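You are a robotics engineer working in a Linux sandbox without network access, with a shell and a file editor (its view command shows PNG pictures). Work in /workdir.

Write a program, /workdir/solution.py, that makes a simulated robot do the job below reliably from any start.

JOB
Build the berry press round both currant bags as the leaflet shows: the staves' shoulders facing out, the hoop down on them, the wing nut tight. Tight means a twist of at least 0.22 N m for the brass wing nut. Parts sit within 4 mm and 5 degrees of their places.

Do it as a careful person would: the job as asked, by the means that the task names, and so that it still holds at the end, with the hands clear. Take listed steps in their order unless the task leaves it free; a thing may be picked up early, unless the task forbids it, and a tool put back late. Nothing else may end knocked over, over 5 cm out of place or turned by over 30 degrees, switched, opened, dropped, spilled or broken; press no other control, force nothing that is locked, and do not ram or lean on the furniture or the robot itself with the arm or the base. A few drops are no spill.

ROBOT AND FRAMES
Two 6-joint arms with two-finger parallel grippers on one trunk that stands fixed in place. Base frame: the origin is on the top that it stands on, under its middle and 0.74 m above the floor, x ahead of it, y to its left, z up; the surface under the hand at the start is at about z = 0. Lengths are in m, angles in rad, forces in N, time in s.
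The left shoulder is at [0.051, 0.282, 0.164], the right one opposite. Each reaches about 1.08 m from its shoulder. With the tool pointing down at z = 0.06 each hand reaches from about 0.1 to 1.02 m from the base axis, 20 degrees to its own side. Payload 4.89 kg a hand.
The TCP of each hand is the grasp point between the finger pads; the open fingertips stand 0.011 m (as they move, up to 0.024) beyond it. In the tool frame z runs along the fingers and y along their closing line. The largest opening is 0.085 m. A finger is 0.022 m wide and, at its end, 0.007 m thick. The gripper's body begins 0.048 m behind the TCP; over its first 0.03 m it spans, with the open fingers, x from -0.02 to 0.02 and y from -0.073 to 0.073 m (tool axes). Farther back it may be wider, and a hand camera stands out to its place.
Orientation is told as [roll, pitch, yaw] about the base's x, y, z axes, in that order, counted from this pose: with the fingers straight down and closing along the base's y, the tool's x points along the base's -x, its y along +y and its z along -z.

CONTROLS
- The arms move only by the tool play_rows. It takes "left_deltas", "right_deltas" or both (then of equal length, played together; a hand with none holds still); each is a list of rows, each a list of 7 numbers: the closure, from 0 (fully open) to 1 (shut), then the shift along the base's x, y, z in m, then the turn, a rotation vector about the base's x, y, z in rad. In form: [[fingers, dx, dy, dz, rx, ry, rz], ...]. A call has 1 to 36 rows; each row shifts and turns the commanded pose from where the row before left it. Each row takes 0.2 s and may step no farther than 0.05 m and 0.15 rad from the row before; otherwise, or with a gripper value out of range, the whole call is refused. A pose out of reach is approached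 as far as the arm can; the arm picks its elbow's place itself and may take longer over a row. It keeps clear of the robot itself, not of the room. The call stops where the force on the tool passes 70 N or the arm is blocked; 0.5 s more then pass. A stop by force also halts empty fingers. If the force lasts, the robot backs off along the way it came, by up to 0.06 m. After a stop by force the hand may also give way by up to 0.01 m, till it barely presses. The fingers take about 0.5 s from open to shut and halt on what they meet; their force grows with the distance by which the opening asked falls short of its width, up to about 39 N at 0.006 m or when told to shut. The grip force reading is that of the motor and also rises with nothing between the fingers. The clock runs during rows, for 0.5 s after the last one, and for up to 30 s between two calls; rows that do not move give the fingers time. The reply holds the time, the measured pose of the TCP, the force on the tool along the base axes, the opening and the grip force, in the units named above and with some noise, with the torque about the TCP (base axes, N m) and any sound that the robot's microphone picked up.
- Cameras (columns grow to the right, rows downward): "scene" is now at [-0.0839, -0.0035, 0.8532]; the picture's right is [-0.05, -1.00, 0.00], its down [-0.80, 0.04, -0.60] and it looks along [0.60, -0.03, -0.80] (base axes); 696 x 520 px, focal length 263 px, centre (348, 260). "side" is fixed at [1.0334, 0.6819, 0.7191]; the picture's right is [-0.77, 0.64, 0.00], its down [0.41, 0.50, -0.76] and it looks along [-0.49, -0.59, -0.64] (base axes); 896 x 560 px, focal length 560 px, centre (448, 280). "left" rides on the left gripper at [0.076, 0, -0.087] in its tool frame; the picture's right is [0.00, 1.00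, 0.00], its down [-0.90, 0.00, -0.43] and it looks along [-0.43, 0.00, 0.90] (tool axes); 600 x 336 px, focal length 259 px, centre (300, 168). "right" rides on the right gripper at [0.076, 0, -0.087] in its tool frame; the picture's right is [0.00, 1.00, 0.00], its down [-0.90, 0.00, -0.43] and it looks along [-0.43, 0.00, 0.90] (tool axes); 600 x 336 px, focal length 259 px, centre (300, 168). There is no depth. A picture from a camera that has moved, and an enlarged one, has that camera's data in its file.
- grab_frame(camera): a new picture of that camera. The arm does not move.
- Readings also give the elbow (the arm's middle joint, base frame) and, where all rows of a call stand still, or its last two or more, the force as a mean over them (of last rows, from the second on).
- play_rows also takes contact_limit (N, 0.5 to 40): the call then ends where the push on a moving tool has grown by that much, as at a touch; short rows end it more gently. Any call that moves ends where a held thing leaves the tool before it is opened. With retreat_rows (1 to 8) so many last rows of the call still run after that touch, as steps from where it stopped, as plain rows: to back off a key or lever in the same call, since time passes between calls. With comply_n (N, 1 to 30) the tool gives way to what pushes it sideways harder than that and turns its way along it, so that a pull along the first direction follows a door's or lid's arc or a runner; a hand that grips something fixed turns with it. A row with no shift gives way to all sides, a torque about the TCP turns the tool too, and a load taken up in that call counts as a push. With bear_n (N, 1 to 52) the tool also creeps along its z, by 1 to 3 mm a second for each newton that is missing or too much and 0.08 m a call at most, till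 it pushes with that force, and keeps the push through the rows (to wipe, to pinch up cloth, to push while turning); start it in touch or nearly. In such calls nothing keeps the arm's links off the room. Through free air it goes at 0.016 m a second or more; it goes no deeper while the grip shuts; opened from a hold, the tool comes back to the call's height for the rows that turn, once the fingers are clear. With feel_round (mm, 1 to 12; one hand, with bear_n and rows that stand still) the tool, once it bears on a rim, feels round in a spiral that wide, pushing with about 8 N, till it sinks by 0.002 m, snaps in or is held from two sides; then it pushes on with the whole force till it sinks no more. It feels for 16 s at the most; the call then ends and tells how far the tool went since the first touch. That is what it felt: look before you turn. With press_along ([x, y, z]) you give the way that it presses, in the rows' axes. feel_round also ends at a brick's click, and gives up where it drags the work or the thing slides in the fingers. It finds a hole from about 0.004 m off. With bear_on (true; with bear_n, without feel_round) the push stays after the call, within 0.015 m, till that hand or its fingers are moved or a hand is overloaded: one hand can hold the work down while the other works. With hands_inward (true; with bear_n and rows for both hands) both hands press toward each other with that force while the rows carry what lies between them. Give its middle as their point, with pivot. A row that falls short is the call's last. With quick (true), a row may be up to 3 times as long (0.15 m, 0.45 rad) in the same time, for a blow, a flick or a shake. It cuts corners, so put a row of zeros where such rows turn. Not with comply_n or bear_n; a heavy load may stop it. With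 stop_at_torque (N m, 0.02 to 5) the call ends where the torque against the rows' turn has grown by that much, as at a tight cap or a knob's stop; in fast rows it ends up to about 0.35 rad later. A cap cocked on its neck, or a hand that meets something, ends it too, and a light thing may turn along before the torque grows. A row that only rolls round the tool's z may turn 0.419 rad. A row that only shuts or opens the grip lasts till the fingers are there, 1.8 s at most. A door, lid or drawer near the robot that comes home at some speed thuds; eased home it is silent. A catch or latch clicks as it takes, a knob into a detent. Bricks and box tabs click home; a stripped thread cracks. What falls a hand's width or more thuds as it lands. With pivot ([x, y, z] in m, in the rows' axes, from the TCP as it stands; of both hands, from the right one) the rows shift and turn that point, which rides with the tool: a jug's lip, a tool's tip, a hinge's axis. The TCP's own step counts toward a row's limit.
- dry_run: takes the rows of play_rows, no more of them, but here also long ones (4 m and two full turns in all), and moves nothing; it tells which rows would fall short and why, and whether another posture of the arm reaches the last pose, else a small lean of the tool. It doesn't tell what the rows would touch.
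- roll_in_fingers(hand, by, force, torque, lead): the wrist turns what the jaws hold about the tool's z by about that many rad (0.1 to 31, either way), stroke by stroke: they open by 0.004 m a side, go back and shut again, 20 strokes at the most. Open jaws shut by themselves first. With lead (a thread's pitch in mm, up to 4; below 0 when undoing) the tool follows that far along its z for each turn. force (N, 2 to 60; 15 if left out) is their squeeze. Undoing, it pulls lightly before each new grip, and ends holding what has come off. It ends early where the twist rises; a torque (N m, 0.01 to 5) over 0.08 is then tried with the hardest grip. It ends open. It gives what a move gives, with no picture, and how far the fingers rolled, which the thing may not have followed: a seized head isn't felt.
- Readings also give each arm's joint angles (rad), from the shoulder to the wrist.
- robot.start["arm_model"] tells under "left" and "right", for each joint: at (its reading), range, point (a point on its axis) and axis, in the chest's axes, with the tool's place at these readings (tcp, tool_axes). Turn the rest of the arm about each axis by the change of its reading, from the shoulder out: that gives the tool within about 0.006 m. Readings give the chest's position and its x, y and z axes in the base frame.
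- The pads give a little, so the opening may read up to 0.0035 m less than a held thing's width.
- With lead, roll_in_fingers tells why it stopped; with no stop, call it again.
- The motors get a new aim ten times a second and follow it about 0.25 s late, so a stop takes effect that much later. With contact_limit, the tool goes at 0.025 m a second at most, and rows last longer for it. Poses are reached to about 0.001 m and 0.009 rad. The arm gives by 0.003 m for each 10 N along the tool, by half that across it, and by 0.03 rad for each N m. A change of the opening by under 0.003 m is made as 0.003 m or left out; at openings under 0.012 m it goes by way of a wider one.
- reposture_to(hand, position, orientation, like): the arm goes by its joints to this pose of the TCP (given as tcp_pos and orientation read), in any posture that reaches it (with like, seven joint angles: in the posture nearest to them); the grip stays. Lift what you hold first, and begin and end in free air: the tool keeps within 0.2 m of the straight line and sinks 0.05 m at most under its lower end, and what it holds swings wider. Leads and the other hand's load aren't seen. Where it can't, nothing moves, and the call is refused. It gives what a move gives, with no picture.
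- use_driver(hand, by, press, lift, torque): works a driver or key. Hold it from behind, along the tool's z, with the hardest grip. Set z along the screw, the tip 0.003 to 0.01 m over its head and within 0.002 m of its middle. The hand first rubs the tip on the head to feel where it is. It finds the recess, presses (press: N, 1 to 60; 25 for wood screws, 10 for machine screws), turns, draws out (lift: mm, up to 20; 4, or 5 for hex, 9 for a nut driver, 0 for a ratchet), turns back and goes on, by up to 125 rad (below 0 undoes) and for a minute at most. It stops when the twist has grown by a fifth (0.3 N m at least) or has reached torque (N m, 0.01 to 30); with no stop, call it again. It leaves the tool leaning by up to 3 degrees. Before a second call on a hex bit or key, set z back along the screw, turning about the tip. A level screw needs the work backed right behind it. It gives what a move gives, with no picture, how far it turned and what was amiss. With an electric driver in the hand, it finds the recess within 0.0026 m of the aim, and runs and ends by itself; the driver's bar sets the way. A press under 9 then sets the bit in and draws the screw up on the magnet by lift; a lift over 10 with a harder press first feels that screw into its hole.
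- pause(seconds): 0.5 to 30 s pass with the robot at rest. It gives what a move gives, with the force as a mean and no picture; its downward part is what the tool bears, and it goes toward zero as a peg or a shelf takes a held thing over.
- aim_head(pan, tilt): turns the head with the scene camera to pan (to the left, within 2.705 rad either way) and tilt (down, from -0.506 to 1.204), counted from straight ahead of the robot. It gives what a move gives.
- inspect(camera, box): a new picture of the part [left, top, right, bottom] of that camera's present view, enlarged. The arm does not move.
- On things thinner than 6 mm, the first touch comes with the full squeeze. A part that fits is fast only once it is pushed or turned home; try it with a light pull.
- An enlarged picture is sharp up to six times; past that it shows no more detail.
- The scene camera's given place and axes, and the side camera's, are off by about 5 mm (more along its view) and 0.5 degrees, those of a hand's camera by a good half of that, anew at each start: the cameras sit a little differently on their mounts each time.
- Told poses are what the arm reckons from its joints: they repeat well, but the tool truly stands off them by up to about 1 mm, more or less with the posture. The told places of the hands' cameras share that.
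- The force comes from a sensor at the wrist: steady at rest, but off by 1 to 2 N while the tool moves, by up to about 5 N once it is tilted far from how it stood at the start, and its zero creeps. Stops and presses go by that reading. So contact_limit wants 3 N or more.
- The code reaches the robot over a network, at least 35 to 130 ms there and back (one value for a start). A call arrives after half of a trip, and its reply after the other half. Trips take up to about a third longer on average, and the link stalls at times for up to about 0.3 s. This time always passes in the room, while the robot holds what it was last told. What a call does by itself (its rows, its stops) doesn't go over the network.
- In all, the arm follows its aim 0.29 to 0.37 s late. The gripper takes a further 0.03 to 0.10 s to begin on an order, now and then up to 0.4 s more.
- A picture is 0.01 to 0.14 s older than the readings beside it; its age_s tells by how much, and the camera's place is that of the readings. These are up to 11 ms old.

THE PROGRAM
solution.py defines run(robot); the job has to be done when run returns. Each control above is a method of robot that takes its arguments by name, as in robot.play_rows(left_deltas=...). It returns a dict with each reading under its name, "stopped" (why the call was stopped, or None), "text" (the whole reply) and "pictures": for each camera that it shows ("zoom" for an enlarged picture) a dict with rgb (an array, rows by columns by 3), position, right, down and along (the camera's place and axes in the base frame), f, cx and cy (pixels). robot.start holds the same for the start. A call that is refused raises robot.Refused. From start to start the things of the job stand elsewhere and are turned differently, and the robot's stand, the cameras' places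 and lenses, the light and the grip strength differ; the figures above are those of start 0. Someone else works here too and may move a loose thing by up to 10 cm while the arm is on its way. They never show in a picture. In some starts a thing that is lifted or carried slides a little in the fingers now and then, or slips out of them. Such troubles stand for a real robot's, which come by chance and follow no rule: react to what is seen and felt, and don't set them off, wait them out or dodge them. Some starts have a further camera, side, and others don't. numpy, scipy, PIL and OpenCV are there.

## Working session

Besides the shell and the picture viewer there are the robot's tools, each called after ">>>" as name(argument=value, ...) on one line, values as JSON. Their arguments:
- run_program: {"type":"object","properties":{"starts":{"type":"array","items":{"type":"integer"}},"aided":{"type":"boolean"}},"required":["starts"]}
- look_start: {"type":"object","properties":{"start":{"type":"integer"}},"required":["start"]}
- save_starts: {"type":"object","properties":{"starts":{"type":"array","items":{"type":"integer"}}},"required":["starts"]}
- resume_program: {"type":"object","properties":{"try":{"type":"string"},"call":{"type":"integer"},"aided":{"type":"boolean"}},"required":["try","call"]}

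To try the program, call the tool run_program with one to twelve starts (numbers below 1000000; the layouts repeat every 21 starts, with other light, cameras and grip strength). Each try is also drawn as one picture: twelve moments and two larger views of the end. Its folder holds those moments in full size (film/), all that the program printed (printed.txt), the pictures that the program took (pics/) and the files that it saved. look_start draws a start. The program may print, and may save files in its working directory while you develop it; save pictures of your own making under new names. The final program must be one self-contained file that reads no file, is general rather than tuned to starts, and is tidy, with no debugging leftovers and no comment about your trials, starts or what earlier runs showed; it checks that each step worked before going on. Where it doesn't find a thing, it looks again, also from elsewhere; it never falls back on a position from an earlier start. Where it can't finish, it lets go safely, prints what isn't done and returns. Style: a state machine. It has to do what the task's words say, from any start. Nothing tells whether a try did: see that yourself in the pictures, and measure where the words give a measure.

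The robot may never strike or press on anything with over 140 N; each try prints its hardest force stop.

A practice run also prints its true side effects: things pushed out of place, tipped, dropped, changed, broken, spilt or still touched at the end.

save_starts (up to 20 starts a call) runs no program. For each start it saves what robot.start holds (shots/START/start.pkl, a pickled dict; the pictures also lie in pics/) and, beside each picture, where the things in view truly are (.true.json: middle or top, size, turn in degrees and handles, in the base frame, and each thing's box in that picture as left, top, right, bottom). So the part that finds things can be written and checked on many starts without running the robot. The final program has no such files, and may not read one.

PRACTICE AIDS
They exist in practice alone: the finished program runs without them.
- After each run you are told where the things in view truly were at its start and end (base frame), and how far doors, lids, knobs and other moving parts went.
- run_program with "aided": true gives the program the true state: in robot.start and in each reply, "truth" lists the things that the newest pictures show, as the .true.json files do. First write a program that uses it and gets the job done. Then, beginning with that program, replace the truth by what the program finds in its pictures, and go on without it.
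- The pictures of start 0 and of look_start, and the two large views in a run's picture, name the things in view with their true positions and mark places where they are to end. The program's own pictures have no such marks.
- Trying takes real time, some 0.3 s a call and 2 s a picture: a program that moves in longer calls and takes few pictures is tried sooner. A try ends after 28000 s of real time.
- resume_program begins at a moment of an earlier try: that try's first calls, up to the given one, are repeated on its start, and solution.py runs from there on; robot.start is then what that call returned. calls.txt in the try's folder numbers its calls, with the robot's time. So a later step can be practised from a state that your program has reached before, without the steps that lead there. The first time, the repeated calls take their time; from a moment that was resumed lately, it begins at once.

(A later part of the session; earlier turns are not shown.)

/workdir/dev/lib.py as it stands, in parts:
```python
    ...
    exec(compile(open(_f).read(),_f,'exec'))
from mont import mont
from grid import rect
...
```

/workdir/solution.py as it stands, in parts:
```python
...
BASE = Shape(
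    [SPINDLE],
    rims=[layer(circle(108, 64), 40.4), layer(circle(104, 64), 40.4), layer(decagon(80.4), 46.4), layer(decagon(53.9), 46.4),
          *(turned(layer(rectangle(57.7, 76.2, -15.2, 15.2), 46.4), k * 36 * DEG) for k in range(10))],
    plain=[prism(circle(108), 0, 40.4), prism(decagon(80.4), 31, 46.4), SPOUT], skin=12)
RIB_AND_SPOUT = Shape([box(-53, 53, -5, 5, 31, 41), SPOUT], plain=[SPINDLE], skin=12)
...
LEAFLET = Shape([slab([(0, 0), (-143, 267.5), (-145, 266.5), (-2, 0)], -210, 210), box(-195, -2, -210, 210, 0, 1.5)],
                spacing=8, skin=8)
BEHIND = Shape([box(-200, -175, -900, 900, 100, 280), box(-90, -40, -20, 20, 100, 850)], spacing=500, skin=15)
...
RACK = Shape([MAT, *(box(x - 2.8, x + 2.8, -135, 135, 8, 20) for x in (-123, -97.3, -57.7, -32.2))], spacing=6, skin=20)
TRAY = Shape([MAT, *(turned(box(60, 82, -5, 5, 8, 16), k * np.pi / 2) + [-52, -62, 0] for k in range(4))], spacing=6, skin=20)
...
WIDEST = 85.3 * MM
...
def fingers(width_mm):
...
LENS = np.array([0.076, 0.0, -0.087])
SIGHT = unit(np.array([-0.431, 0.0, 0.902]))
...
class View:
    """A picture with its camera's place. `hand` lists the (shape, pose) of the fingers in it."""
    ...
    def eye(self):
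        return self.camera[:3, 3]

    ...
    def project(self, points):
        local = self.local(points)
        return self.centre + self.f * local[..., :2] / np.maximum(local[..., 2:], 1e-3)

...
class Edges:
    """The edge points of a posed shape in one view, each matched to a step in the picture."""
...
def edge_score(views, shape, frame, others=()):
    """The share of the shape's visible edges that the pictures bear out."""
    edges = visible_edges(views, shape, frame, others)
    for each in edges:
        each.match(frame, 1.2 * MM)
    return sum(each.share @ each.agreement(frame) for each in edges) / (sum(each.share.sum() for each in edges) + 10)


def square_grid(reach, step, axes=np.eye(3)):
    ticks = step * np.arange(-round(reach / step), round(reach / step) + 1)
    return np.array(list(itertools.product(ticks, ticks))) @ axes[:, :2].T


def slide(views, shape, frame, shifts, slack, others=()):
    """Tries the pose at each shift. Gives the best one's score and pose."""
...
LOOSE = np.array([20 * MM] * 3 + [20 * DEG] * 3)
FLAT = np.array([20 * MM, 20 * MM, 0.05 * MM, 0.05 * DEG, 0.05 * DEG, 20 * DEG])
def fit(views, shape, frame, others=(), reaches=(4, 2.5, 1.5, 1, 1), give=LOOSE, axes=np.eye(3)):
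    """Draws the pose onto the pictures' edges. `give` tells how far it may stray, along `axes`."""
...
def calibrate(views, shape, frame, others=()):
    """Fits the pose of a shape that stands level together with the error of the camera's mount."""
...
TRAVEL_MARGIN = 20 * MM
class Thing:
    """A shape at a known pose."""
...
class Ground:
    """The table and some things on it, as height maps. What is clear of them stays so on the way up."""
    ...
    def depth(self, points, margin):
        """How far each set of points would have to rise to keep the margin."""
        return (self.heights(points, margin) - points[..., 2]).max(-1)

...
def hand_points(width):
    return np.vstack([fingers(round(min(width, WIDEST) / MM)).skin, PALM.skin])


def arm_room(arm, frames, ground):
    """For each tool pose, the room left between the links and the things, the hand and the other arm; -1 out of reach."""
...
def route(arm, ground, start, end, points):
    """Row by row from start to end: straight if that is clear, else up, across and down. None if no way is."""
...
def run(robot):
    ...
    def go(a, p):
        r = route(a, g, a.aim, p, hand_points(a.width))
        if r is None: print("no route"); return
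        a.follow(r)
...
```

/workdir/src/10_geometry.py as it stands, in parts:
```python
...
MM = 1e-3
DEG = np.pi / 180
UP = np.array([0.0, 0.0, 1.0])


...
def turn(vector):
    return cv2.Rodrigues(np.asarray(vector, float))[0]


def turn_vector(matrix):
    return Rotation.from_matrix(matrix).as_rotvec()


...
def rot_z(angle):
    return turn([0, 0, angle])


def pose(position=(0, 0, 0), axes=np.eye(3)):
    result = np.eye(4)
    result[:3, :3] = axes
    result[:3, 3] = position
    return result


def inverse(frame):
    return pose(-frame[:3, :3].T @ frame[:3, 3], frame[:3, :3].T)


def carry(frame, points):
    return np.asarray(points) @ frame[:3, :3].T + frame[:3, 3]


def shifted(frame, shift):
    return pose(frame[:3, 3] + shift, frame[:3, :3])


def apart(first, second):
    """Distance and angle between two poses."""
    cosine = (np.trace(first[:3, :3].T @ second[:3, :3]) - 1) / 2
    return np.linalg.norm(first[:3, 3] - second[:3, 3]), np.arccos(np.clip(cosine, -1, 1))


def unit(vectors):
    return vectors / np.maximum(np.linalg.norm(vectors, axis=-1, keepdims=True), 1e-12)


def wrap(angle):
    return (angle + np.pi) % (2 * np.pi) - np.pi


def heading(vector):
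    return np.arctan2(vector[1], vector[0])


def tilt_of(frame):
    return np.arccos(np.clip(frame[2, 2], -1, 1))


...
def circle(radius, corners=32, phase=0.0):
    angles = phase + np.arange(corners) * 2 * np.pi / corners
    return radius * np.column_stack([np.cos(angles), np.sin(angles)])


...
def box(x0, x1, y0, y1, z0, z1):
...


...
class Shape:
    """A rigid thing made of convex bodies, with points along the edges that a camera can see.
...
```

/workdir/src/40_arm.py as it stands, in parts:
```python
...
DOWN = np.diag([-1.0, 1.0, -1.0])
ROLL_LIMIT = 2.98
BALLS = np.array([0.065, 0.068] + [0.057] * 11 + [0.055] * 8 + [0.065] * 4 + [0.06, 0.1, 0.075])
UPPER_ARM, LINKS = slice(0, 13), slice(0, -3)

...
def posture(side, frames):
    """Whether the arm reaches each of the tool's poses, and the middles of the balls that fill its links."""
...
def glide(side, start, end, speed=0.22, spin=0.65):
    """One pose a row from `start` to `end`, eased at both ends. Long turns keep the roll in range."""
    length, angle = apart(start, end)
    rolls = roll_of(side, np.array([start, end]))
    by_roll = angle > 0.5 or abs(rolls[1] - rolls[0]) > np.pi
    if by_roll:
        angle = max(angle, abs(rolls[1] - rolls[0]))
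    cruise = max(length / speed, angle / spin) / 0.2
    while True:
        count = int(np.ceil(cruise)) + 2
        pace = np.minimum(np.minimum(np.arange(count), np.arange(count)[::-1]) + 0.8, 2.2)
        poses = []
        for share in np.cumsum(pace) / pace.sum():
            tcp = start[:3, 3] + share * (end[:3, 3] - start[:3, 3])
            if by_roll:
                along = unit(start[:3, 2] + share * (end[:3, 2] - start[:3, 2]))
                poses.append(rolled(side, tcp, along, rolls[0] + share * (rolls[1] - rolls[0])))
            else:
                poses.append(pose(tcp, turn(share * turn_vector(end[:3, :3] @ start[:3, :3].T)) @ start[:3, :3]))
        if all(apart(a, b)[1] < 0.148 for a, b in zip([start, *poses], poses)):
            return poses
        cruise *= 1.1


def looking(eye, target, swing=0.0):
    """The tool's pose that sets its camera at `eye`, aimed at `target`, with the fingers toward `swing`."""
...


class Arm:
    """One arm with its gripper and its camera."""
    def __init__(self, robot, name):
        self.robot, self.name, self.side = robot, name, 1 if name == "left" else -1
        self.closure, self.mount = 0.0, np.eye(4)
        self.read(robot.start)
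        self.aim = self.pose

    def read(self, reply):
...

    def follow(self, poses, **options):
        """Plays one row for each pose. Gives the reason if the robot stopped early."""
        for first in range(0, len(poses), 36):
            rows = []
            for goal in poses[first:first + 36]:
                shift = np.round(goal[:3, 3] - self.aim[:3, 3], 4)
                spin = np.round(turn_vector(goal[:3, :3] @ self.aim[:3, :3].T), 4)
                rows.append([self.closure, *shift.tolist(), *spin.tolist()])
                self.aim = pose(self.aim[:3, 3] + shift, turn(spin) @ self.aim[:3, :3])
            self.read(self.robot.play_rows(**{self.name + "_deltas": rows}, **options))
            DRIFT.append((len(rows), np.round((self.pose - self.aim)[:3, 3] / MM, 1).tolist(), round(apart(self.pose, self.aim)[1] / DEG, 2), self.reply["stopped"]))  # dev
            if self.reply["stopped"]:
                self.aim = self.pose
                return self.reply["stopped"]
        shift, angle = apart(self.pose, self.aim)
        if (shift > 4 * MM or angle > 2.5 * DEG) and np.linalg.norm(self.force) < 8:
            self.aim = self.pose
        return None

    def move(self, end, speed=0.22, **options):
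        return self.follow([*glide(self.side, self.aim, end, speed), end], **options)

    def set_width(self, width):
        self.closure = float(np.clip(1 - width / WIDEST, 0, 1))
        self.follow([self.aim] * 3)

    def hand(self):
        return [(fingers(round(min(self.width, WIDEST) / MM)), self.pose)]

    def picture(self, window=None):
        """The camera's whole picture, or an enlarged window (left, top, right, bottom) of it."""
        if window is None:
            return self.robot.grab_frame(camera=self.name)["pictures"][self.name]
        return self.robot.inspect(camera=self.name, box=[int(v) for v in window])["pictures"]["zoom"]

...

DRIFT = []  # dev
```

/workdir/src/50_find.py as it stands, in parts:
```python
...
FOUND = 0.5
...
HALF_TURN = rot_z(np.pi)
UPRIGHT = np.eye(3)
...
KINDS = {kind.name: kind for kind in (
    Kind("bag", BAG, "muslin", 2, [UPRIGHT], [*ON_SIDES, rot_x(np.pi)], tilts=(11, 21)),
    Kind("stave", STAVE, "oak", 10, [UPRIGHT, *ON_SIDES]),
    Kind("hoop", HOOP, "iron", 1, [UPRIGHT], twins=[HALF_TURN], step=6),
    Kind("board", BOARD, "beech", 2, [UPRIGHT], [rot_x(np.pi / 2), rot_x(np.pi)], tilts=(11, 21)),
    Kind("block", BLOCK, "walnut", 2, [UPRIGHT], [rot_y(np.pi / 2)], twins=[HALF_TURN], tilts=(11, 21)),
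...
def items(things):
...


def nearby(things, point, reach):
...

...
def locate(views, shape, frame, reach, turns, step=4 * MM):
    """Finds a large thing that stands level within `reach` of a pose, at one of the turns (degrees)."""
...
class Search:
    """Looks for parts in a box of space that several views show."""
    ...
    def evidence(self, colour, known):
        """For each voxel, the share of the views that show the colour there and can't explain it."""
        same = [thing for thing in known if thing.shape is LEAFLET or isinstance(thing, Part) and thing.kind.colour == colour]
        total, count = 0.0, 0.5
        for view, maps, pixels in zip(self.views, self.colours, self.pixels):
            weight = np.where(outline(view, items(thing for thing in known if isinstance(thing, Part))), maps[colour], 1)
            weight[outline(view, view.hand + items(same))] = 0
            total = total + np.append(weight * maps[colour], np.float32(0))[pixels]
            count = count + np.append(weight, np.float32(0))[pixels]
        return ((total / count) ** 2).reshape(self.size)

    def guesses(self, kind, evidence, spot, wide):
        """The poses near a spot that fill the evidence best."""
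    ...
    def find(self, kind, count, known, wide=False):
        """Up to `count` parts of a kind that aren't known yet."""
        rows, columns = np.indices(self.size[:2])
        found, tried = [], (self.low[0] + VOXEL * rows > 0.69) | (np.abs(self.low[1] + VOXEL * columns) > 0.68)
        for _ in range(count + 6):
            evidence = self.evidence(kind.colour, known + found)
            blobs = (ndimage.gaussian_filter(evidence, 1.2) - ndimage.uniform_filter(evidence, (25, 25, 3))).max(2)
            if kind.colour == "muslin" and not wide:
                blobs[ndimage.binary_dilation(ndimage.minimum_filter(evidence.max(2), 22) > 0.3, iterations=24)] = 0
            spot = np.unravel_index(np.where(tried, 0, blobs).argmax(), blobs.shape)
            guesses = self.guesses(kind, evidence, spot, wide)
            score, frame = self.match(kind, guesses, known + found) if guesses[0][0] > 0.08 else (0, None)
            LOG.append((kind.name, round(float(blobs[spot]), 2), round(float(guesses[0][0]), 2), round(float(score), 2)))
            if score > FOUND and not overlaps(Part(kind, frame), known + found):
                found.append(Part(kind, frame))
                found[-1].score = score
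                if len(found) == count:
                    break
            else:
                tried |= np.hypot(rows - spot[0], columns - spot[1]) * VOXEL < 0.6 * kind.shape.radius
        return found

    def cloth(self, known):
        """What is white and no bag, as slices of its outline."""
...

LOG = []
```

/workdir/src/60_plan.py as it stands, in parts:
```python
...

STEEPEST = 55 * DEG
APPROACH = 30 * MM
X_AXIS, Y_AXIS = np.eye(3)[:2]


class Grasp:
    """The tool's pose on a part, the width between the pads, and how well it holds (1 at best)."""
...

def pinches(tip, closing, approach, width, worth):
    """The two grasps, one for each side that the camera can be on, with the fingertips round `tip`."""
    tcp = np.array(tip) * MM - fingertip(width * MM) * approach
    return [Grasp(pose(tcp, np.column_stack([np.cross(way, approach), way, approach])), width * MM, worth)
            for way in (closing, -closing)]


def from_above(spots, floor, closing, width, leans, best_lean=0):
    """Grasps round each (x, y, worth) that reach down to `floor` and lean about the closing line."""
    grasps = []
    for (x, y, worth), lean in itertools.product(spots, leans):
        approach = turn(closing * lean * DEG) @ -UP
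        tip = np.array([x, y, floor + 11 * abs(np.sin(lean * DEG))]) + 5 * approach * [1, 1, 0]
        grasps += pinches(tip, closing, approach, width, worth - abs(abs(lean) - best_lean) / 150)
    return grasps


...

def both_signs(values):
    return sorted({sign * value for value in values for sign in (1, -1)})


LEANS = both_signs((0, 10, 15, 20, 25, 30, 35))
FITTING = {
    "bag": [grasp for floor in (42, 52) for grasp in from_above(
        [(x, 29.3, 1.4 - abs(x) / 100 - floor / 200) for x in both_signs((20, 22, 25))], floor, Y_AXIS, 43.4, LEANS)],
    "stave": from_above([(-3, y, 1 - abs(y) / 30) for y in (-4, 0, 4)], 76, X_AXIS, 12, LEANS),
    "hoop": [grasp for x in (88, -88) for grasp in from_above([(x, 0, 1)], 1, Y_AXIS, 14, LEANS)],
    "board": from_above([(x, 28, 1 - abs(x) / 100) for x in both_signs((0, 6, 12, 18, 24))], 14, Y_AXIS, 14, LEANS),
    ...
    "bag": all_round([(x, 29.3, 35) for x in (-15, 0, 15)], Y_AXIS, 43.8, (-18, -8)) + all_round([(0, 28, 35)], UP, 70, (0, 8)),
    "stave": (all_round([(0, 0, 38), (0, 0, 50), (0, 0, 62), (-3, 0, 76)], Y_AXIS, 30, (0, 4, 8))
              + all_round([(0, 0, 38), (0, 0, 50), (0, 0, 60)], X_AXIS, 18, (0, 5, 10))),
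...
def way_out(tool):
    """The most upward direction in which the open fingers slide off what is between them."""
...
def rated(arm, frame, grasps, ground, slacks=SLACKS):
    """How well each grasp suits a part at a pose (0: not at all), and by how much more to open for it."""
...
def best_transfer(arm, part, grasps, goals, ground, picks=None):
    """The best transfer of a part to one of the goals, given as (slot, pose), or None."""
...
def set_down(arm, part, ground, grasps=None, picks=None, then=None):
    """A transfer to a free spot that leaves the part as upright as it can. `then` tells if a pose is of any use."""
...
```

```bash
cd /workdir; python3 - <<'E'
s=open('src/60_plan.py').read()
s=s.replace("STEEPEST = 55 * DEG","STEEPEST = 62 * DEG")
s=s.replace("Y_AXIS, 30, (0, 4, 8))","Y_AXIS, 30, (-3, 0, 4, 8))")
s=s.replace('''def from_above(spots, floor, closing, width, leans, best_lean=0):''','''def from_above(spots, floor, closing, width, leans):''')
s=s.replace("worth - abs(abs(lean) - best_lean) / 150)","worth - abs(lean) / 150)")
s=s.replace('''def both_signs(''','''def in_sight(grasps):
    """Prefers the grasps whose camera looks at a tall part from the side."""
    return [Grasp(grasp.frame, grasp.width, grasp.worth * (1 if grasp.frame[2, 0] < 0 else 0.6)) for grasp in grasps]


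def both_signs(''')
s=s.replace('''"stave": from_above([(-3, y, 1 - abs(y) / 30) for y in (-4, 0, 4)], 76, X_AXIS, 12, LEANS),''','''"stave": in_sight(from_above([(-3, y, 1 - abs(y) / 30) for y in (-4, 0, 4)], 76, X_AXIS, 12, LEANS)),''')
open('src/60_plan.py','w').write(s)

s=open('src/40_arm.py').read()
a=s.index('    def follow(');b=s.index('    def hand(')
s=s[:a]+'''    def follow(self, poses, **options):
        """Plays one row for each pose. Gives the reason if the robot stopped early."""
        aim = self.pose
        for first_row in range(0, len(poses), 36):
            rows = []
            for goal in poses[first_row:first_row + 36]:
                shift = np.round(goal[:3, 3] - aim[:3, 3], 4)
                spin = np.round(turn_vector(goal[:3, :3] @ aim[:3, :3].T), 4)
                rows.append([self.closure, *shift.tolist(), *spin.tolist()])
                aim = pose(aim[:3, 3] + shift, turn(spin) @ aim[:3, :3])
            self.read(self.robot.play_rows(**{self.name + "_deltas": rows}, **options))
            note("   ", self.name, len(rows), options, "off", (self.pose - aim)[:3, 3] / MM, apart(self.pose, aim)[1] / DEG, "F", self.force, "w", self.width / MM, self.reply["stopped"], level=2)  # dev
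            if self.reply["stopped"]:
                return self.reply["stopped"]
        return None

    def move(self, end, speed=0.22, **options):
        return self.follow([*glide(self.side, self.pose, end, speed), end], **options)

    def creep(self, end, step, limit):
        """Moves in short rows till it is there or touches something. Gives the reason if it stopped."""
        length, angle = apart(self.pose, end)
        count = int(max(length / step, angle / (3 * DEG))) + 1
        return self.follow([between(self.pose, end, (k + 1) / count) for k in range(count)], contact_limit=limit)

    def set_width(self, width):
        self.closure = float(np.clip(1 - width / WIDEST, 0, 1))
        return self.follow([self.pose] * 3)

'''+s[b:]
s=s.replace("        self.aim = self.pose\n","")
s=s.replace("poses.append(pose(tcp, turn(share * turn_vector(end[:3, :3] @ start[:3, :3].T)) @ start[:3, :3]))","poses.append(between(start, end, share))")
s=s.replace('\n\nDRIFT = []  # dev\n','')
s=s.rstrip('\n')+'''

    def close_view(self, shape, frame):
        """A view that is enlarged round a posed shape."""
        camera = self.pose @ pose(LENS, np.column_stack([Y_AXIS, np.cross(SIGHT, Y_AXIS), SIGHT])) @ self.mount
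        local = carry(inverse(camera) @ frame, shape.corners)
        pixels = np.clip(PICTURE / 2 + self.focal * local[:, :2] / np.maximum(local[:, 2:], 0.02), 0, PICTURE)
        low, high = pixels.min(0), pixels.max(0)
        size = PICTURE / 12 * np.clip(np.ceil(12 * ((high - low + 36) / PICTURE).max()), 4, 12)
        corner = np.clip(np.round((low + high - size) / 2), 0, PICTURE - size)
        return self.view(None if size[0] == PICTURE[0] else [*corner, *(corner + size)])

    def wide_view(self):
        """The part of the picture above the fingers, at more than twice the detail."""
        tiles = [[self.picture((u, v, u + 250, v + 140)) for u in (50, 300)] for v in (0, 140)]
        whole = np.vstack([np.hstack([tile["rgb"] for tile in row]) for row in tiles])
        return View(dict(tiles[0][0], rgb=whole), self.mount, self.hand())
'''
s=s.replace("        self.closure, self.mount = 0.0, np.eye(4)\n","        self.closure, self.mount, self.other = 0.0, np.eye(4), None\n        self.focal = robot.start[\"pictures\"][name][\"f\"]\n")
s=s.replace("ROLL_LIMIT = 2.98\n","ROLL_LIMIT = 2.98\nPICTURE = np.array([600, 336])\n")
open('src/40_arm.py','w').write(s)

s=open('src/10_geometry.py').read()
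s=s.replace("UP = np.array([0.0, 0.0, 1.0])\n","X_AXIS, Y_AXIS, UP = np.eye(3)\n")
s=s.replace('''def unit(vectors):''','''def between(start, end, share):
    spin = turn_vector(end[:3, :3] @ start[:3, :3].T)
    return pose(start[:3, 3] + share * (end[:3, 3] - start[:3, 3]), turn(share * spin) @ start[:3, :3])


def unit(vectors):''')
open('src/10_geometry.py','w').write(s)
s=open('src/60_plan.py').read()
s=s.replace("X_AXIS, Y_AXIS = np.eye(3)[:2]\n","")
open('src/60_plan.py','w').write(s)
s=open('src/50_find.py').read()
s=s.replace('''        same = [thing for thing in known if thing.shape is LEAFLET or isinstance(thing, Part) and thing.kind.colour == colour]
''','''        alike = {"oak", "beech"} if colour in ("oak", "beech") else {colour}
        same = [thing for thing in known if thing.shape is LEAFLET or isinstance(thing, Part) and thing.kind.colour in alike]
''')
s=s.replace("            LOG.append((kind.name, round(float(blobs[spot]), 2), round(float(guesses[0][0]), 2), round(float(score), 2)))\n","            note('      search', kind.name, wide, blobs[spot], guesses[0][0], score, level=2)  # dev\n")
s=s.replace("                found[-1].score = score\n","")
s=s.replace("\n\nLOG = []\n","")
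open('src/50_find.py','w').write(s)
E
cat > src/70_job.py <<'E'


# ---------------------------------------------------------------- the job

PLACES = {
    "bag": [pose([0, 0, 31 * MM], axes) for axes in (UPRIGHT, HALF_TURN)],
    "stave": [pose(axes=rot_z(k * 36 * DEG)) @ pose([67 * MM, 0, 31 * MM]) for k in range(10)],
    "hoop": [pose([0, 0, 105 * MM])],
    "board": [pose([0, 0, 101 * MM], axes) for axes in (UPRIGHT, HALF_TURN)],
    "block": [pose([x * MM, 0, 129 * MM], rot_z(np.pi / 2)) for x in (-25, 25)],
    "plate": [pose([0, 0, 153 * MM])],
    "nut": [pose([0, 0, 171 * MM])]}
AIMS = dict(PLACES, bag=[place @ pose([0, 1.5 * MM, 0]) for place in PLACES["bag"]], nut=[pose([0, 0, 197 * MM])])
ENTRY = {"bag": 18, "stave": 20, "hoop": 26, "board": 30, "block": 6, "plate": 48, "nut": 4}

UNSEEN = Thing(Shape([box(300, 750, -700, 700, 0, 200)], spacing=200, skin=30), np.eye(4))
SURVEY = [(0.44, 0.56, 0.42), (0.30, 0.33, 0.32), (0.44, 0.30, 0.30), (0.57, 0.33, 0.32), (0.44, 0.04, 0.18)]
ROUND_BASE = [(0, 0, 0), (-0.13, 0, 0), (0, 0.14, -1.5), (0.12, 0, -2.4), (0, -0.11, 1.4), (0.08, 0.1, 0)]
SETTLED = np.array([20 * MM, 20 * MM, 0.3 * MM, 0.1 * DEG, 0.1 * DEG, 20 * DEG])
HELD = np.array([2 * MM, 0.3 * MM, 2 * MM, 0.5 * DEG, 5 * DEG, 1 * DEG])


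class Setback(Exception):
    """A step did not go as planned. The job lets go, looks round and carries on from what it sees."""


class Stuck(Exception):
    """The job cannot go on."""


def follow_part(views, part, others, reach=5 * MM, give=LOOSE):
    """Fits a part near where it was. Gives the score and the pose."""
    others = items(thing for thing in nearby(others, part.middle, 0.2) if isinstance(thing, Part) and thing is not part)
    frame = slide(views, part.shape, part.frame, square_grid(reach, 1.25 * MM), 0.8 * MM, others)[1]
    frames = [fit(views, part.shape, start, others, reaches=(2.5, 1.5, 1, 1), give=give) for start in (part.frame, frame)]
    return max(((edge_score(views, part.shape, frame, others), frame) for frame in frames), key=first)


class Job:
    """The state machine. Each state does one thing and returns the next state."""

    def __init__(self, robot):
        self.robot = robot
        self.left, self.right = Arm(robot, "left"), Arm(robot, "right")
        self.left.other, self.right.other = self.right, self.left
        self.behind = Thing(BEHIND, np.eye(4))
        self.leaflet = self.leaflet_home = self.base = None
        self.mats, self.cloth, self.loose, self.built = {}, [], [], {}
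        self.arm = self.part = self.transfer = self.held = None
        self.surveyed = False
        self.setbacks = 0

    # ------------------------------------------------------------ what is known

    def parts(self):
        return [*self.loose, *self.built.values()]

    def things(self, but=None):
        things = [self.behind, self.leaflet, self.base, *self.mats.values(), *self.cloth, *self.parts()]
        return [thing for thing in things if thing is not None and thing is not but] + [UNSEEN] * (not self.surveyed)

    def ground(self):
        return Ground(self.things(but=self.part if self.held is not None else None))

    def move_base(self, frame):
        change = frame @ inverse(self.base.frame)
        for thing in (self.base, *self.built.values()):
            thing.frame = change @ thing.frame

    def open_slots(self, name):
        return [slot for slot in range(len(PLACES[name])) if (name, slot) not in self.built]

    def goals(self, kind, slots):
        return [(slot, self.base.frame @ AIMS[kind.name][slot] @ pose(axes=twin)) for slot in slots for twin in kind.twins]

    def misfit(self, part, slot):
        """How far a part is from its place: distance and angle."""
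        place = self.base.frame @ PLACES[part.kind.name][slot]
        angle = min(apart(part.frame, place @ pose(axes=twin))[1] for twin in part.kind.twins)
        return np.linalg.norm(part.middle - carry(place, part.shape.middle)), angle

    # ------------------------------------------------------------ moving about

    def points(self, arm):
        load = [carry(self.held, self.part.shape.skin)] if self.held is not None and arm is self.arm else []
        return np.vstack([hand_points(arm.width), *load])

    def try_to_go(self, arm, end):
        frames = route(arm, self.ground(), arm.pose, end, self.points(arm))
        if frames is None:
            note("no route", arm.name, end[:3, 3])  # dev
            return False
        stopped = arm.follow(frames)
        if stopped or apart(arm.pose, end)[0] > 8 * MM:
            raise Setback(f"the {arm.name} arm did not arrive: {stopped}")
        return True

    def go(self, arm, end):
        if not self.try_to_go(arm, end):
            raise Setback(f"no way for the {arm.name} arm")

    def raised(self, arm, tool, least=0.0):
        """The pose over `tool` from which the hand and its load can travel."""
        return shifted(tool, UP * max(least, self.ground().depth(carry(tool, self.points(arm)), TRAVEL_MARGIN)))

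    def park(self, arm):
        end = pose([0.34, 0.56 * arm.side, 0.48], DOWN)
        if apart(arm.pose, end)[0] > 0.01:
            self.go(arm, end)

    # ------------------------------------------------------------ the leaflet

    def find_leaflet(self):
        view = View(self.robot.grab_frame(camera="scene")["pictures"]["scene"])
        score, frame = max((slide([view], LEAFLET, pose([0.27, 0, 0], rot_z(angle * DEG)), square_grid(0.17, 5 * MM), 4 * MM)
                            for angle in range(-20, 21, 2)), key=first)
        self.leaflet = Thing(LEAFLET, fit([view], LEAFLET, frame, reaches=(8, 5, 3, 3), give=FLAT))
        note("leaflet", score, self.leaflet.frame[:2, 3], heading(self.leaflet.frame[:, 0]) / DEG)  # dev

    def slide_leaflet(self, shift):
        """Takes the leaflet's stand by its top edge and slides it along its own length."""
        frame = self.leaflet.frame
        down, behind = unit(frame[:3, :3] @ [143, 0, -267.5]), Ground([self.behind])
        options = []
        for arm, along, lean in itertools.product((self.left, self.right), np.arange(0, 0.191, 0.01), range(-30, 11, 10)):
            closing = arm.side * unit(np.cross(down, frame[:3, 1]))
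            approach = np.cos(lean * DEG) * down - arm.side * np.sin(lean * DEG) * frame[:3, 1]
            grip = pose(carry(frame, [-0.144, arm.side * along, 0.267]) + 5 * MM * down,
                        np.column_stack([np.cross(closing, approach), closing, approach]))
            tools = np.array([shifted(grip, share * shift - back * down) for share in (0, 1) for back in (0, 0.06)])
            if arm_room(arm, tools, behind).min() > 0 and arm.side * (2 * frame[1, 3] + shift[1]) <= 0.02:
                room = (behind.distance(posture(arm.side, tools)[1]) - BALLS).min()
                options.append((room - abs(lean) * 0.1 * MM, arm, grip))
        for _, arm, grip in sorted(options, key=first, reverse=True)[:20]:
            arm.set_width(0.05)
            if self.try_to_go(arm, shifted(grip, -0.06 * down)):
                arm.move(grip, 0.08, contact_limit=8)
                arm.set_width(0)
                arm.move(shifted(arm.pose, shift), 0.05, contact_limit=15)
                arm.set_width(0.04)
                arm.move(shifted(arm.pose, -0.06 * down), 0.1)
                self.leaflet.frame = shifted(frame, shift)
                self.go(arm, pose([0.40, 0.26 * arm.side, 0.42], DOWN))
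                arm.set_width(WIDEST)
                break
        self.find_leaflet()

    # ------------------------------------------------------------ looking round

    def survey_views(self, arm):
        self.park(arm.other)
        arm.set_width(WIDEST)
        return [arm.wide_view() for x, y, aim in SURVEY
                if self.try_to_go(arm, looking(np.array([x, arm.side * y, 0.5]), [0.54, arm.side * aim, 0]))]

    def base_views(self, arm):
        middle = self.base.frame[:3, 3] + 0.06 * UP
        return [arm.view((125, 70, 475, 266)) for x, y, swing in ROUND_BASE
                if self.try_to_go(arm, looking(middle + [x, arm.side * y, 0.33], middle, arm.side * swing))]

    def find_base(self, views):
        score, frame = locate(views[-3:], BASE, pose([0.48, 0, 0]), 0.2, range(0, 36, 6))
        if score < 0.3:
            raise Setback("the press's base is not in sight")
        frame = max((frame @ pose(axes=rot_z(k * 36 * DEG)) for k in range(10)),
                    key=lambda frame: slide(views, RIB_AND_SPOUT, frame, square_grid(2 * MM, MM), MM)[0])
        note("base", score, frame[:2, 3], heading(frame[:, 0]) / DEG)  # dev
        if self.base is None:
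            self.base = Thing(BASE, frame)
        self.move_base(frame)

    def calibrate_camera(self, arm, views):
        close = self.base_views(arm)
        frame, arm.mount = calibrate(close, BASE, self.base.frame)
        note("mount", arm.name, len(close), arm.mount[:3, 3] / MM, turn_vector(arm.mount[:3, :3]) / DEG, edge_score(close, BASE, frame), frame[:2, 3])  # dev
        self.move_base(frame)
        for view in views:
            view.camera = view.told @ arm.mount

    def take_stock(self, arm, views):
        """Finds the mat, the loose parts and the cloth on an arm's side of the table."""
        shape = TRAY if arm is self.left else RACK
        self.mats[arm.name] = Thing(shape, locate(views, shape, pose([0.51, 0.31 * arm.side, 0]), 0.16, range(-14, 15, 2))[1])
        for part in [part for part in self.loose if part.middle[1] * arm.side > -0.05]:
            score, part.frame = follow_part(views, part, self.parts())
            if score < FOUND:
                self.loose.remove(part)
        low, high = sorted((0.74 * arm.side, -0.14 * arm.side))
        search = Search(views, [0.2, low, -8 * MM], [0.72, high, 0.16 if self.built else 0.12])
        usual = ("bag", "stave", "plate") if arm is self.right else ("nut", "hoop", "board", "block")
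        for wide, name in itertools.product((False, True), KINDS if self.surveyed else usual):
            missing = KINDS[name].count - sum(part.kind.name == name for part in self.parts())
            if missing:
                self.loose += search.find(KINDS[name], missing, self.things(), wide)
        if arm is self.right:
            self.cloth = search.cloth(self.things())
        note("stock", arm.name, [(name, sum(part.kind.name == name for part in self.loose)) for name in KINDS])  # dev
        show("stock", views[len(views) // 2], [self.base, self.mats[arm.name], *self.parts()])  # dev

    # ------------------------------------------------------------ the states

    def make_room(self):
        """Slides the leaflet between the shoulders, where the upper arms pass it on both sides."""
        for arm in (self.left, self.right):
            if arm.pose[2, 3] < 0.4:
                arm.move(shifted(arm.pose, UP * (0.4 - arm.pose[2, 3])))
        self.find_leaflet()
        self.leaflet_home = self.leaflet.frame
        for arm in (self.left, self.right):
            self.go(arm, pose([0.40, 0.26 * arm.side, 0.42], DOWN))
        offset = carry(self.leaflet.frame, [-0.115, 0, 0.215])[1]
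        if abs(offset) > 0.025:
            self.slide_leaflet(-offset / self.leaflet.frame[1, 1] * self.leaflet.frame[:3, 1])
        return self.first_survey

    def first_survey(self):
        for arm in (self.right, self.left):
            views = self.survey_views(arm)
            if self.base is None:
                self.find_base(views)
            self.calibrate_camera(arm, views)
            self.take_stock(arm, views)
        self.surveyed = True
        return self.choose

    def survey(self):
        """Looks over the table again, first on the side where the work was."""
        for arm in (self.arm, self.arm.other):
            views = self.survey_views(arm)
            self.find_base(views)
            self.take_stock(arm, views)
            if len(self.parts()) == sum(kind.count for kind in KINDS.values()):
                break
        return self.choose

    def choose(self):
        """Takes the next step of the leaflet and picks a part, an arm and a grasp for it."""
        checkpoint(self)  # dev
        name = next((name for name in KINDS if self.open_slots(name)), None)
        if name is None:
            return self.finish
        parts = sorted((part for part in self.loose if part.kind.name == name),
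                       key=lambda part: (tilt_of(part.frame) > 40 * DEG, np.linalg.norm(part.middle - self.base.middle)))
        if not parts:
            raise Setback(f"no {name} is in sight")
        for plan in (self.plan_fitting, self.plan_shifting):
            options = []
            for part in parts:
                arm = self.left if part.middle[1] > self.base.frame[1, 3] else self.right
                self.park(arm.other)
                transfer = plan(arm, part)
                if transfer:
                    options.append((transfer.merit, arm, part, transfer))
                    if transfer.merit > 0.6:
                        break
            if options:
                _, self.arm, self.part, self.transfer = max(options, key=first)
                note("==", name, self.transfer.slot, self.arm.name, self.part.middle, "merit", self.transfer.merit, self.transfer.pick_slack / MM, self.transfer.place_slack / MM, "t", self.arm.reply["clock"])  # dev
                return self.approach
        raise Stuck(f"no {name} can be reached")

    def plan_fitting(self, arm, part):
        kind, ground = part.kind, Ground(self.things(but=part))
        slots = sorted(self.open_slots(kind.name), key=lambda slot: arm.side * carry(
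            self.base.frame @ PLACES[kind.name][slot], kind.shape.middle)[1])
        picks = rated(arm, part.frame, FITTING[kind.name], ground)
        for some in (slots[:2], slots[2:]):
            transfer = best_transfer(arm, part, FITTING[kind.name], self.goals(kind, some), ground, picks)
            if transfer:
                return transfer
        return None

    def plan_shifting(self, arm, part):
        return set_down(arm, part, Ground(self.things(but=part)))

    def approach(self):
        """Comes over the part and looks at it from two places."""
        arm, part, transfer = self.arm, self.part, self.transfer
        self.park(arm.other)
        planned, tool = part.frame, part.frame @ transfer.grasp.frame
        arm.set_width(transfer.grasp.width + transfer.pick_slack)
        ready = shifted(tool, APPROACH * way_out(tool))
        asides = [shifted(ready, way * 0.05 * tool[:3, 1]) for way in (1, -1, 0)]
        if not any(self.try_to_go(arm, self.raised(arm, aside, 0.07)) for aside in asides):
            raise Setback(f"no way to the {part.kind.name}")
        views = [arm.close_view(part.shape, part.frame)]
        self.confirm(views, part, 8 * MM)
        if apart(part.frame, planned)[0] > 3 * MM:
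            return self.choose
        self.go(arm, self.raised(arm, ready))
        if arm.move(ready, 0.1, contact_limit=8):
            raise Setback("the hand met something on its way down")
        views.append(arm.close_view(part.shape, part.frame))
        self.confirm(views, part, 3 * MM)
        show("approach", views[-1], [part], self.parts())  # dev
        if apart(part.frame, planned)[0] > 3 * MM or apart(part.frame, planned)[1] > 3 * DEG:
            return self.choose
        return self.grip

    def confirm(self, views, part, reach):
        give = np.array([5 * MM, 5 * MM, 0.3 * MM if len(views) < 2 else MM, 0.5 * DEG, 0.5 * DEG, 5 * DEG])
        score, frame = follow_part(views, part, self.parts(), reach, give)
        note("  seen", score, (carry(frame, part.shape.middle) - part.middle) / MM, apart(frame, part.frame)[1] / DEG, "tilt", tilt_of(frame) / DEG, "z", carry(frame, part.shape.corners)[:, 2].min() / MM)  # dev
        if score < 0.4:
            show("lost", views[-1], [part], self.parts())  # dev
            raise Setback(f"the {part.kind.name} is not where it was")
        part.frame = frame

    def grip(self):
        arm, part, grasp = self.arm, self.part, self.transfer.grasp
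        tool = part.frame @ grasp.frame
        arm.move(shifted(tool, APPROACH * way_out(tool)), 0.05)
        if arm.creep(tool, 4 * MM, 6) and apart(arm.pose, tool)[0] > 3 * MM:
            raise Setback(f"the fingers met something at the {part.kind.name}")
        arm.set_width(0)
        note("  gripped", (arm.width - grasp.width) / MM, arm.squeeze, arm.force)  # dev
        if abs(arm.width - grasp.width + MM) > 3.5 * MM:
            raise Setback(f"the fingers did not close on the {part.kind.name}")
        self.held = inverse(arm.pose) @ part.frame
        self.held[1, 3] = inverse(grasp.frame)[1, 3]
        if arm.creep(shifted(arm.pose, 0.02 * UP), 4 * MM, 20):
            raise Setback(f"the {part.kind.name} did not come up")
        return self.bring

    def look_in_hand(self):
        """Measures how the part sits in the fingers."""
        arm, part = self.arm, self.part
        view = arm.close_view(part.shape, arm.pose @ self.held)
        frame = fit([view], part.shape, arm.pose @ self.held, reaches=(3, 2, 1, 0.7, 0.7), give=HELD, axes=arm.pose[:3, :3])
        score = edge_score([view], part.shape, frame)
        held = inverse(arm.pose) @ frame
        note("  in hand", score, (held - self.held)[:3, 3] / MM, turn_vector(held[:3, :3] @ self.held[:3, :3].T) / DEG, arm.width / MM)  # dev
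        self.held, part.frame = held, frame
        show("held", view, [part])  # dev
        if score < 0.35:
            raise Setback(f"the {part.kind.name} is not in the fingers as it should be")

    def look_at_base(self, arm):
        view = arm.close_view(BASE, self.base.frame)
        others = items([*self.built.values(), self.part])
        frame = slide([view], BASE, self.base.frame, square_grid(5 * MM, MM), 0.7 * MM, others)[1]
        frame = fit([view], BASE, frame, others, reaches=(2, 1.5, 1, 1), give=SETTLED)
        score = edge_score([view], BASE, frame, others)
        note("  base", score, (frame - self.base.frame)[:3, 3] / MM, wrap(heading(frame[:, 0]) - heading(self.base.frame[:, 0])) / DEG)  # dev
        if score < 0.35:
            show("nobase", view, [self.base], self.parts())  # dev
            raise Setback("the press's base is not where it was")
        self.move_base(pose([*frame[:2, 3], 0], rot_z(heading(frame[:, 0]))))
        return view, frame

    def bring(self):
        """Carries the part over its goal and measures both there."""
        arm, transfer = self.arm, self.transfer
        self.go(arm, self.raised(arm, transfer.goal @ inverse(self.held)))
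        self.look_in_hand()
        if transfer.slot is not None:
            within = inverse(self.base.frame) @ transfer.goal
            view, frame = self.look_at_base(arm)
            transfer.goal = self.base.frame @ within
            show("over", view, [self.base, *self.built.values(), self.part])  # dev
        return self.lower

    def lower(self):
        arm, part, transfer = self.arm, self.part, self.transfer
        tool = transfer.goal @ inverse(self.held)
        entry = ENTRY[part.kind.name] * MM if transfer.slot is not None else 6 * MM
        arm.move(shifted(tool, UP * max(arm.pose[2, 3] - tool[2, 3], entry)), 0.05)
        stopped = arm.creep(shifted(tool, entry * UP), 5 * MM, 8)
        if not stopped:
            stopped = arm.creep(shifted(tool, -3 * MM * UP), 1.2 * MM, 6)
        part.frame = arm.pose @ self.held
        note("  lowered", (part.frame - transfer.goal)[:3, 3] / MM, arm.force, arm.torque, stopped)  # dev
        if part.kind.name == "nut" and transfer.slot is not None:
            return self.screw
        if part.frame[2, 3] - transfer.goal[2, 3] > 2.5 * MM:
            raise Stuck("did not go down")
        return self.release

    def screw(self):
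        checkpoint(self, "nut")  # dev
        raise Stuck("nut")

    def release(self):
        arm, part, transfer = self.arm, self.part, self.transfer
        arm.set_width(transfer.grasp.width + transfer.place_slack)
        self.held = None
        if arm.creep(shifted(arm.pose, APPROACH * UP), 5 * MM, 8):
            raise Setback("the hand caught on its way up")
        arm.move(self.raised(arm, arm.pose, 0.03))
        return self.check

    def check(self):
        """Looks whether the part stays where it was put."""
        arm, part, slot = self.arm, self.part, self.transfer.slot
        if slot is not None:
            self.look_at_base(arm)
        view = arm.close_view(part.shape, part.frame)
        self.confirm([view], part, 5 * MM)
        show("put", view, [part], self.parts())  # dev
        if slot is not None:
            distance, angle = self.misfit(part, slot)
            note("  misfit", distance / MM, angle / DEG)  # dev
            if distance < 3.2 * MM and angle < 4 * DEG:
                self.loose.remove(part)
                self.built[part.kind.name, slot] = part
        return self.choose

    def finish(self):
        return None


def run(robot):
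    job, state = start(robot)  # dev
    while state:
        try:
            state = state()
        except (Setback, Stuck) as trouble:
            print("Stopped:", trouble)
            break
E
cat > dev/tail.py <<'E'


# ---- dev helpers
import os, pickle, time, json
np.set_printoptions(precision=2, suppress=True, linewidth=200)
CALLS, SHOWN, T0 = [0], [0], time.time()
def _fmt(v):
    if isinstance(v, (float, np.floating)): return f"{v:.3g}" if abs(v) < 100 else f"{v:.1f}"
    if isinstance(v, np.ndarray): return "[" + " ".join(_fmt(float(round(x, 3 if np.abs(v).max() < 0.8 else 1))) for x in v.ravel()) + "]"
    return str(v)
def note(*a, level=1):
    line = " ".join(_fmt(v) for v in a)
    with open("log.txt", "a") as f: f.write(f"{CALLS[0]:4d} {time.time() - T0:5.0f} {line}\n")
    if level == 0: print(line)
def show(name, view, things, others=()):
    im = view.rgb.copy(); its = items(things); occl = its + items([o for o in others if o not in things])
    for shape, frame in its:
        e = Edges(view, shape, frame, [o for o in occl if o[1] is not frame and o[0] is not BASE and o[0] is not RACK and o[0] is not TRAY])
        if len(e.own):
            for u, v in view.project(carry(frame, e.own)): cv2.circle(im, (int(u * 16), int(v * 16)), 10, (0, 255, 0), -1, cv2.LINE_AA, 4)
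    cv2.imwrite(f"o{CALLS[0]:04d}_{name}.jpg", im[..., ::-1])
class Counting:
    def __init__(self, robot): self._r = robot
    def __getattr__(self, name):
        v = getattr(self._r, name)
        if not callable(v) or isinstance(v, type): return v
        def call(*a, **k):
            CALLS[0] += 1
            return v(*a, **k)
        return call
_NAMES = {id(globals()[n]): n for n in "BASE RACK TRAY LEAFLET BEHIND".split()}
class _P(pickle.Pickler):
    def persistent_id(self, o):
        if isinstance(o, Kind): return ("kind", o.name)
        if isinstance(o, Shape):
            if id(o) in _NAMES: return ("global", _NAMES[id(o)])
            for k in KINDS.values():
                if k.shape is o: return ("shape", k.name)
        if isinstance(o, Counting): return ("robot", "")
def checkpoint(job, tag=""):
    for t in job.things() + job.parts(): t._drawn_at, t._patches = None, {}
    with open(f"ck{CALLS[0]:04d}{tag}.pkl", "wb") as f: _P(f).dump(job.__dict__)
    note("checkpoint", tag, len(job.built))
def start(robot):
    proxy = Counting(robot)
    if robot.start.get("clock", 1) == 0:
        job = Job(proxy); return job, job.make_room
    path, state = open("/workdir/dev/resume.txt").read().split()[:2]
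    class U(pickle.Unpickler):
        def persistent_load(self, p):
            return {"kind": lambda: KINDS[p[1]], "shape": lambda: KINDS[p[1]].shape, "global": lambda: globals()[p[1]], "robot": lambda: proxy}[p[0]]()
        def find_class(self, m, n):
            return globals()[n] if n in ("Arm", "Thing", "Part", "Shape", "Solid", "Transfer", "Grasp", "View") else super().find_class(m, n)
    job = Job.__new__(Job); job.__dict__.update(U(open(path, "rb")).load())
    CALLS[0] = int(os.path.basename(path)[2:6])
    if os.path.exists("/workdir/dev/exp.py"): exec(open("/workdir/dev/exp.py").read(), globals())
    return job, getattr(job, state) if hasattr(job, state) else (lambda: globals()[state](job))
E
cat > build.sh <<'E'
#!/bin/sh
cd /workdir
if [ "$1" = final ]; then cat src/*.py | grep -v '# dev$' | sed 's/  # final$//' > solution.py
else cat src/*.py dev/tail.py | grep -v '# final$' > solution.py; fi
python -m py_compile solution.py && wc -l solution.py
E
sed -i 's/^from mont import mont/def note(*a,**k): pass\nfrom mont import mont/' dev/lib.py
./build.sh
```

```text
1707 solution.py
```

>>> run_program(starts=[0])

```text
start 0: the program crashed; ended at 135 s after 93 calls; force stops 0; side effects: none; picture: runs/013_start0/film.png
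truly, at the start (base frame, m): red press base middle [0.479, -0.011, 0.099], turned 94.0 degrees; oak press stave middle [0.419, -0.435, 0.056], turned -178.0 degrees; oak press stave middle [0.362, -0.423, 0.048], turned 153.0 degrees; oak press stave middle [0.416, -0.323, 0.056], turned -178.0 degrees; oak press stave middle [0.343, -0.256, 0.048], turned -91.0 degrees; oak press stave middle [0.346, -0.326, 0.048], turned 76.0 degrees; oak press stave middle [0.544, -0.44, 0.056], turned 60.0 degrees; oak press stave middle [0.53, -0.375, 0.056], turned -77.0 degrees; oak press stave middle [0.48, -0.321, 0.056], turned 2.0 degrees; oak press stave middle [0.345, -0.206, 0.048], turned 128.0 degrees; oak press stave middle [0.477, -0.209, 0.056], turned 2.0 degrees; muslin currant bag middle [0.557, -0.249, 0.043], turned 92.0 degrees; half-round press board middle [0.654, 0.365, 0.021], turned 74.0 degrees; dark press block middle [0.658, 0.461, 0.012], turned 81.0 degrees; muslin currant bag middle [0.637, -0.433, 0.043], turned -100.0 degrees; half-round press board middle [0.609, 0.233, 0.022], turned -90.0 degrees
truly, at the end (base frame, m): red press base middle [0.479, -0.011, 0.099], turned 94.0 degrees; oak press stave middle [0.419, -0.435, 0.056], turned -178.0 degrees; oak press stave middle [0.362, -0.423, 0.048], turned 153.0 degrees; oak press stave middle [0.416, -0.323, 0.056], turned -178.0 degrees; oak press stave middle [0.343, -0.256, 0.048], turned -91.0 degrees; oak press stave middle [0.346, -0.326, 0.048], turned 76.0 degrees; oak press stave middle [0.544, -0.44, 0.056], turned 60.0 degrees; oak press stave middle [0.53, -0.375, 0.056], turned -77.0 degrees; oak press stave middle [0.48, -0.321, 0.056], turned 2.0 degrees; oak press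 stave middle [0.345, -0.206, 0.048], turned 128.0 degrees; oak press stave middle [0.477, -0.209, 0.056], turned 2.0 degrees; muslin currant bag middle [0.557, -0.249, 0.043], turned 92.0 degrees; half-round press board middle [0.654, 0.365, 0.021], turned 74.0 degrees; dark press block middle [0.658, 0.461, 0.012], turned 81.0 degrees; muslin currant bag middle [0.637, -0.433, 0.043], turned -100.0 degrees; half-round press board middle [0.609, 0.233, 0.022], turned -90.0 degrees
Traceback (most recent call last):
  File "solution.py", line 1647, in run
    state = state()
  File "solution.py", line 1469, in choose
    checkpoint(self)  # dev
    ~~~~~~~~~~^^^^^^
  File "solution.py", line 1692, in checkpoint
    with open(f"ck{CALLS[0]:04d}{tag}.pkl", "wb") as f: _P(f).dump(job.__dict__)
                                                        ~~~~~~~~~~^^^^^^^^^^^^^^
_pickle.PicklingError: Can't pickle <class '<run_path>.Arm'>: import of module '<run_path>' failed
```

```bash
cd /workdir; python3 - <<'E'
s=open('dev/tail.py').read()
s=s.replace('''        if isinstance(o, Kind): return''','''        if isinstance(o, type) and o.__module__ == Job.__module__ and globals().get(o.__name__) is o: return ("global", o.__name__)
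        if isinstance(o, Kind): return''')
open('dev/tail.py','w').write(s)
E
./build.sh; grep -v "^ *[0-9]* *[0-9]*     " runs/013_start0/log.txt
```

```text
1708 solution.py
  15    17 leaflet 0.75 [0.27 -0.003] -1.56
  42    34 base 0.527 [0.465 -0.008] 94.2
  54    48 mount right 6 [1.3 2.9 3] [-0.031 -0.395 0.188] 0.949 [0.469 -0.012]
  54    60 stock right [('bag', 2), ('stave', 10), ('hoop', 0), ('board', 0), ('block', 0), ('plate', 1), ('nut', 0)]
  93    95 mount left 6 [-0.4 -0.1 -1.4] [0.038 -0.079 0.056] 0.941 [0.469 -0.011]
  93   102 stock left [('bag', 2), ('stave', 10), ('hoop', 1), ('board', 2), ('block', 2), ('plate', 1), ('nut', 1)]
```

>>> run_program(starts=[0])

```text
start 0: the simulator could not run this start; take another
```

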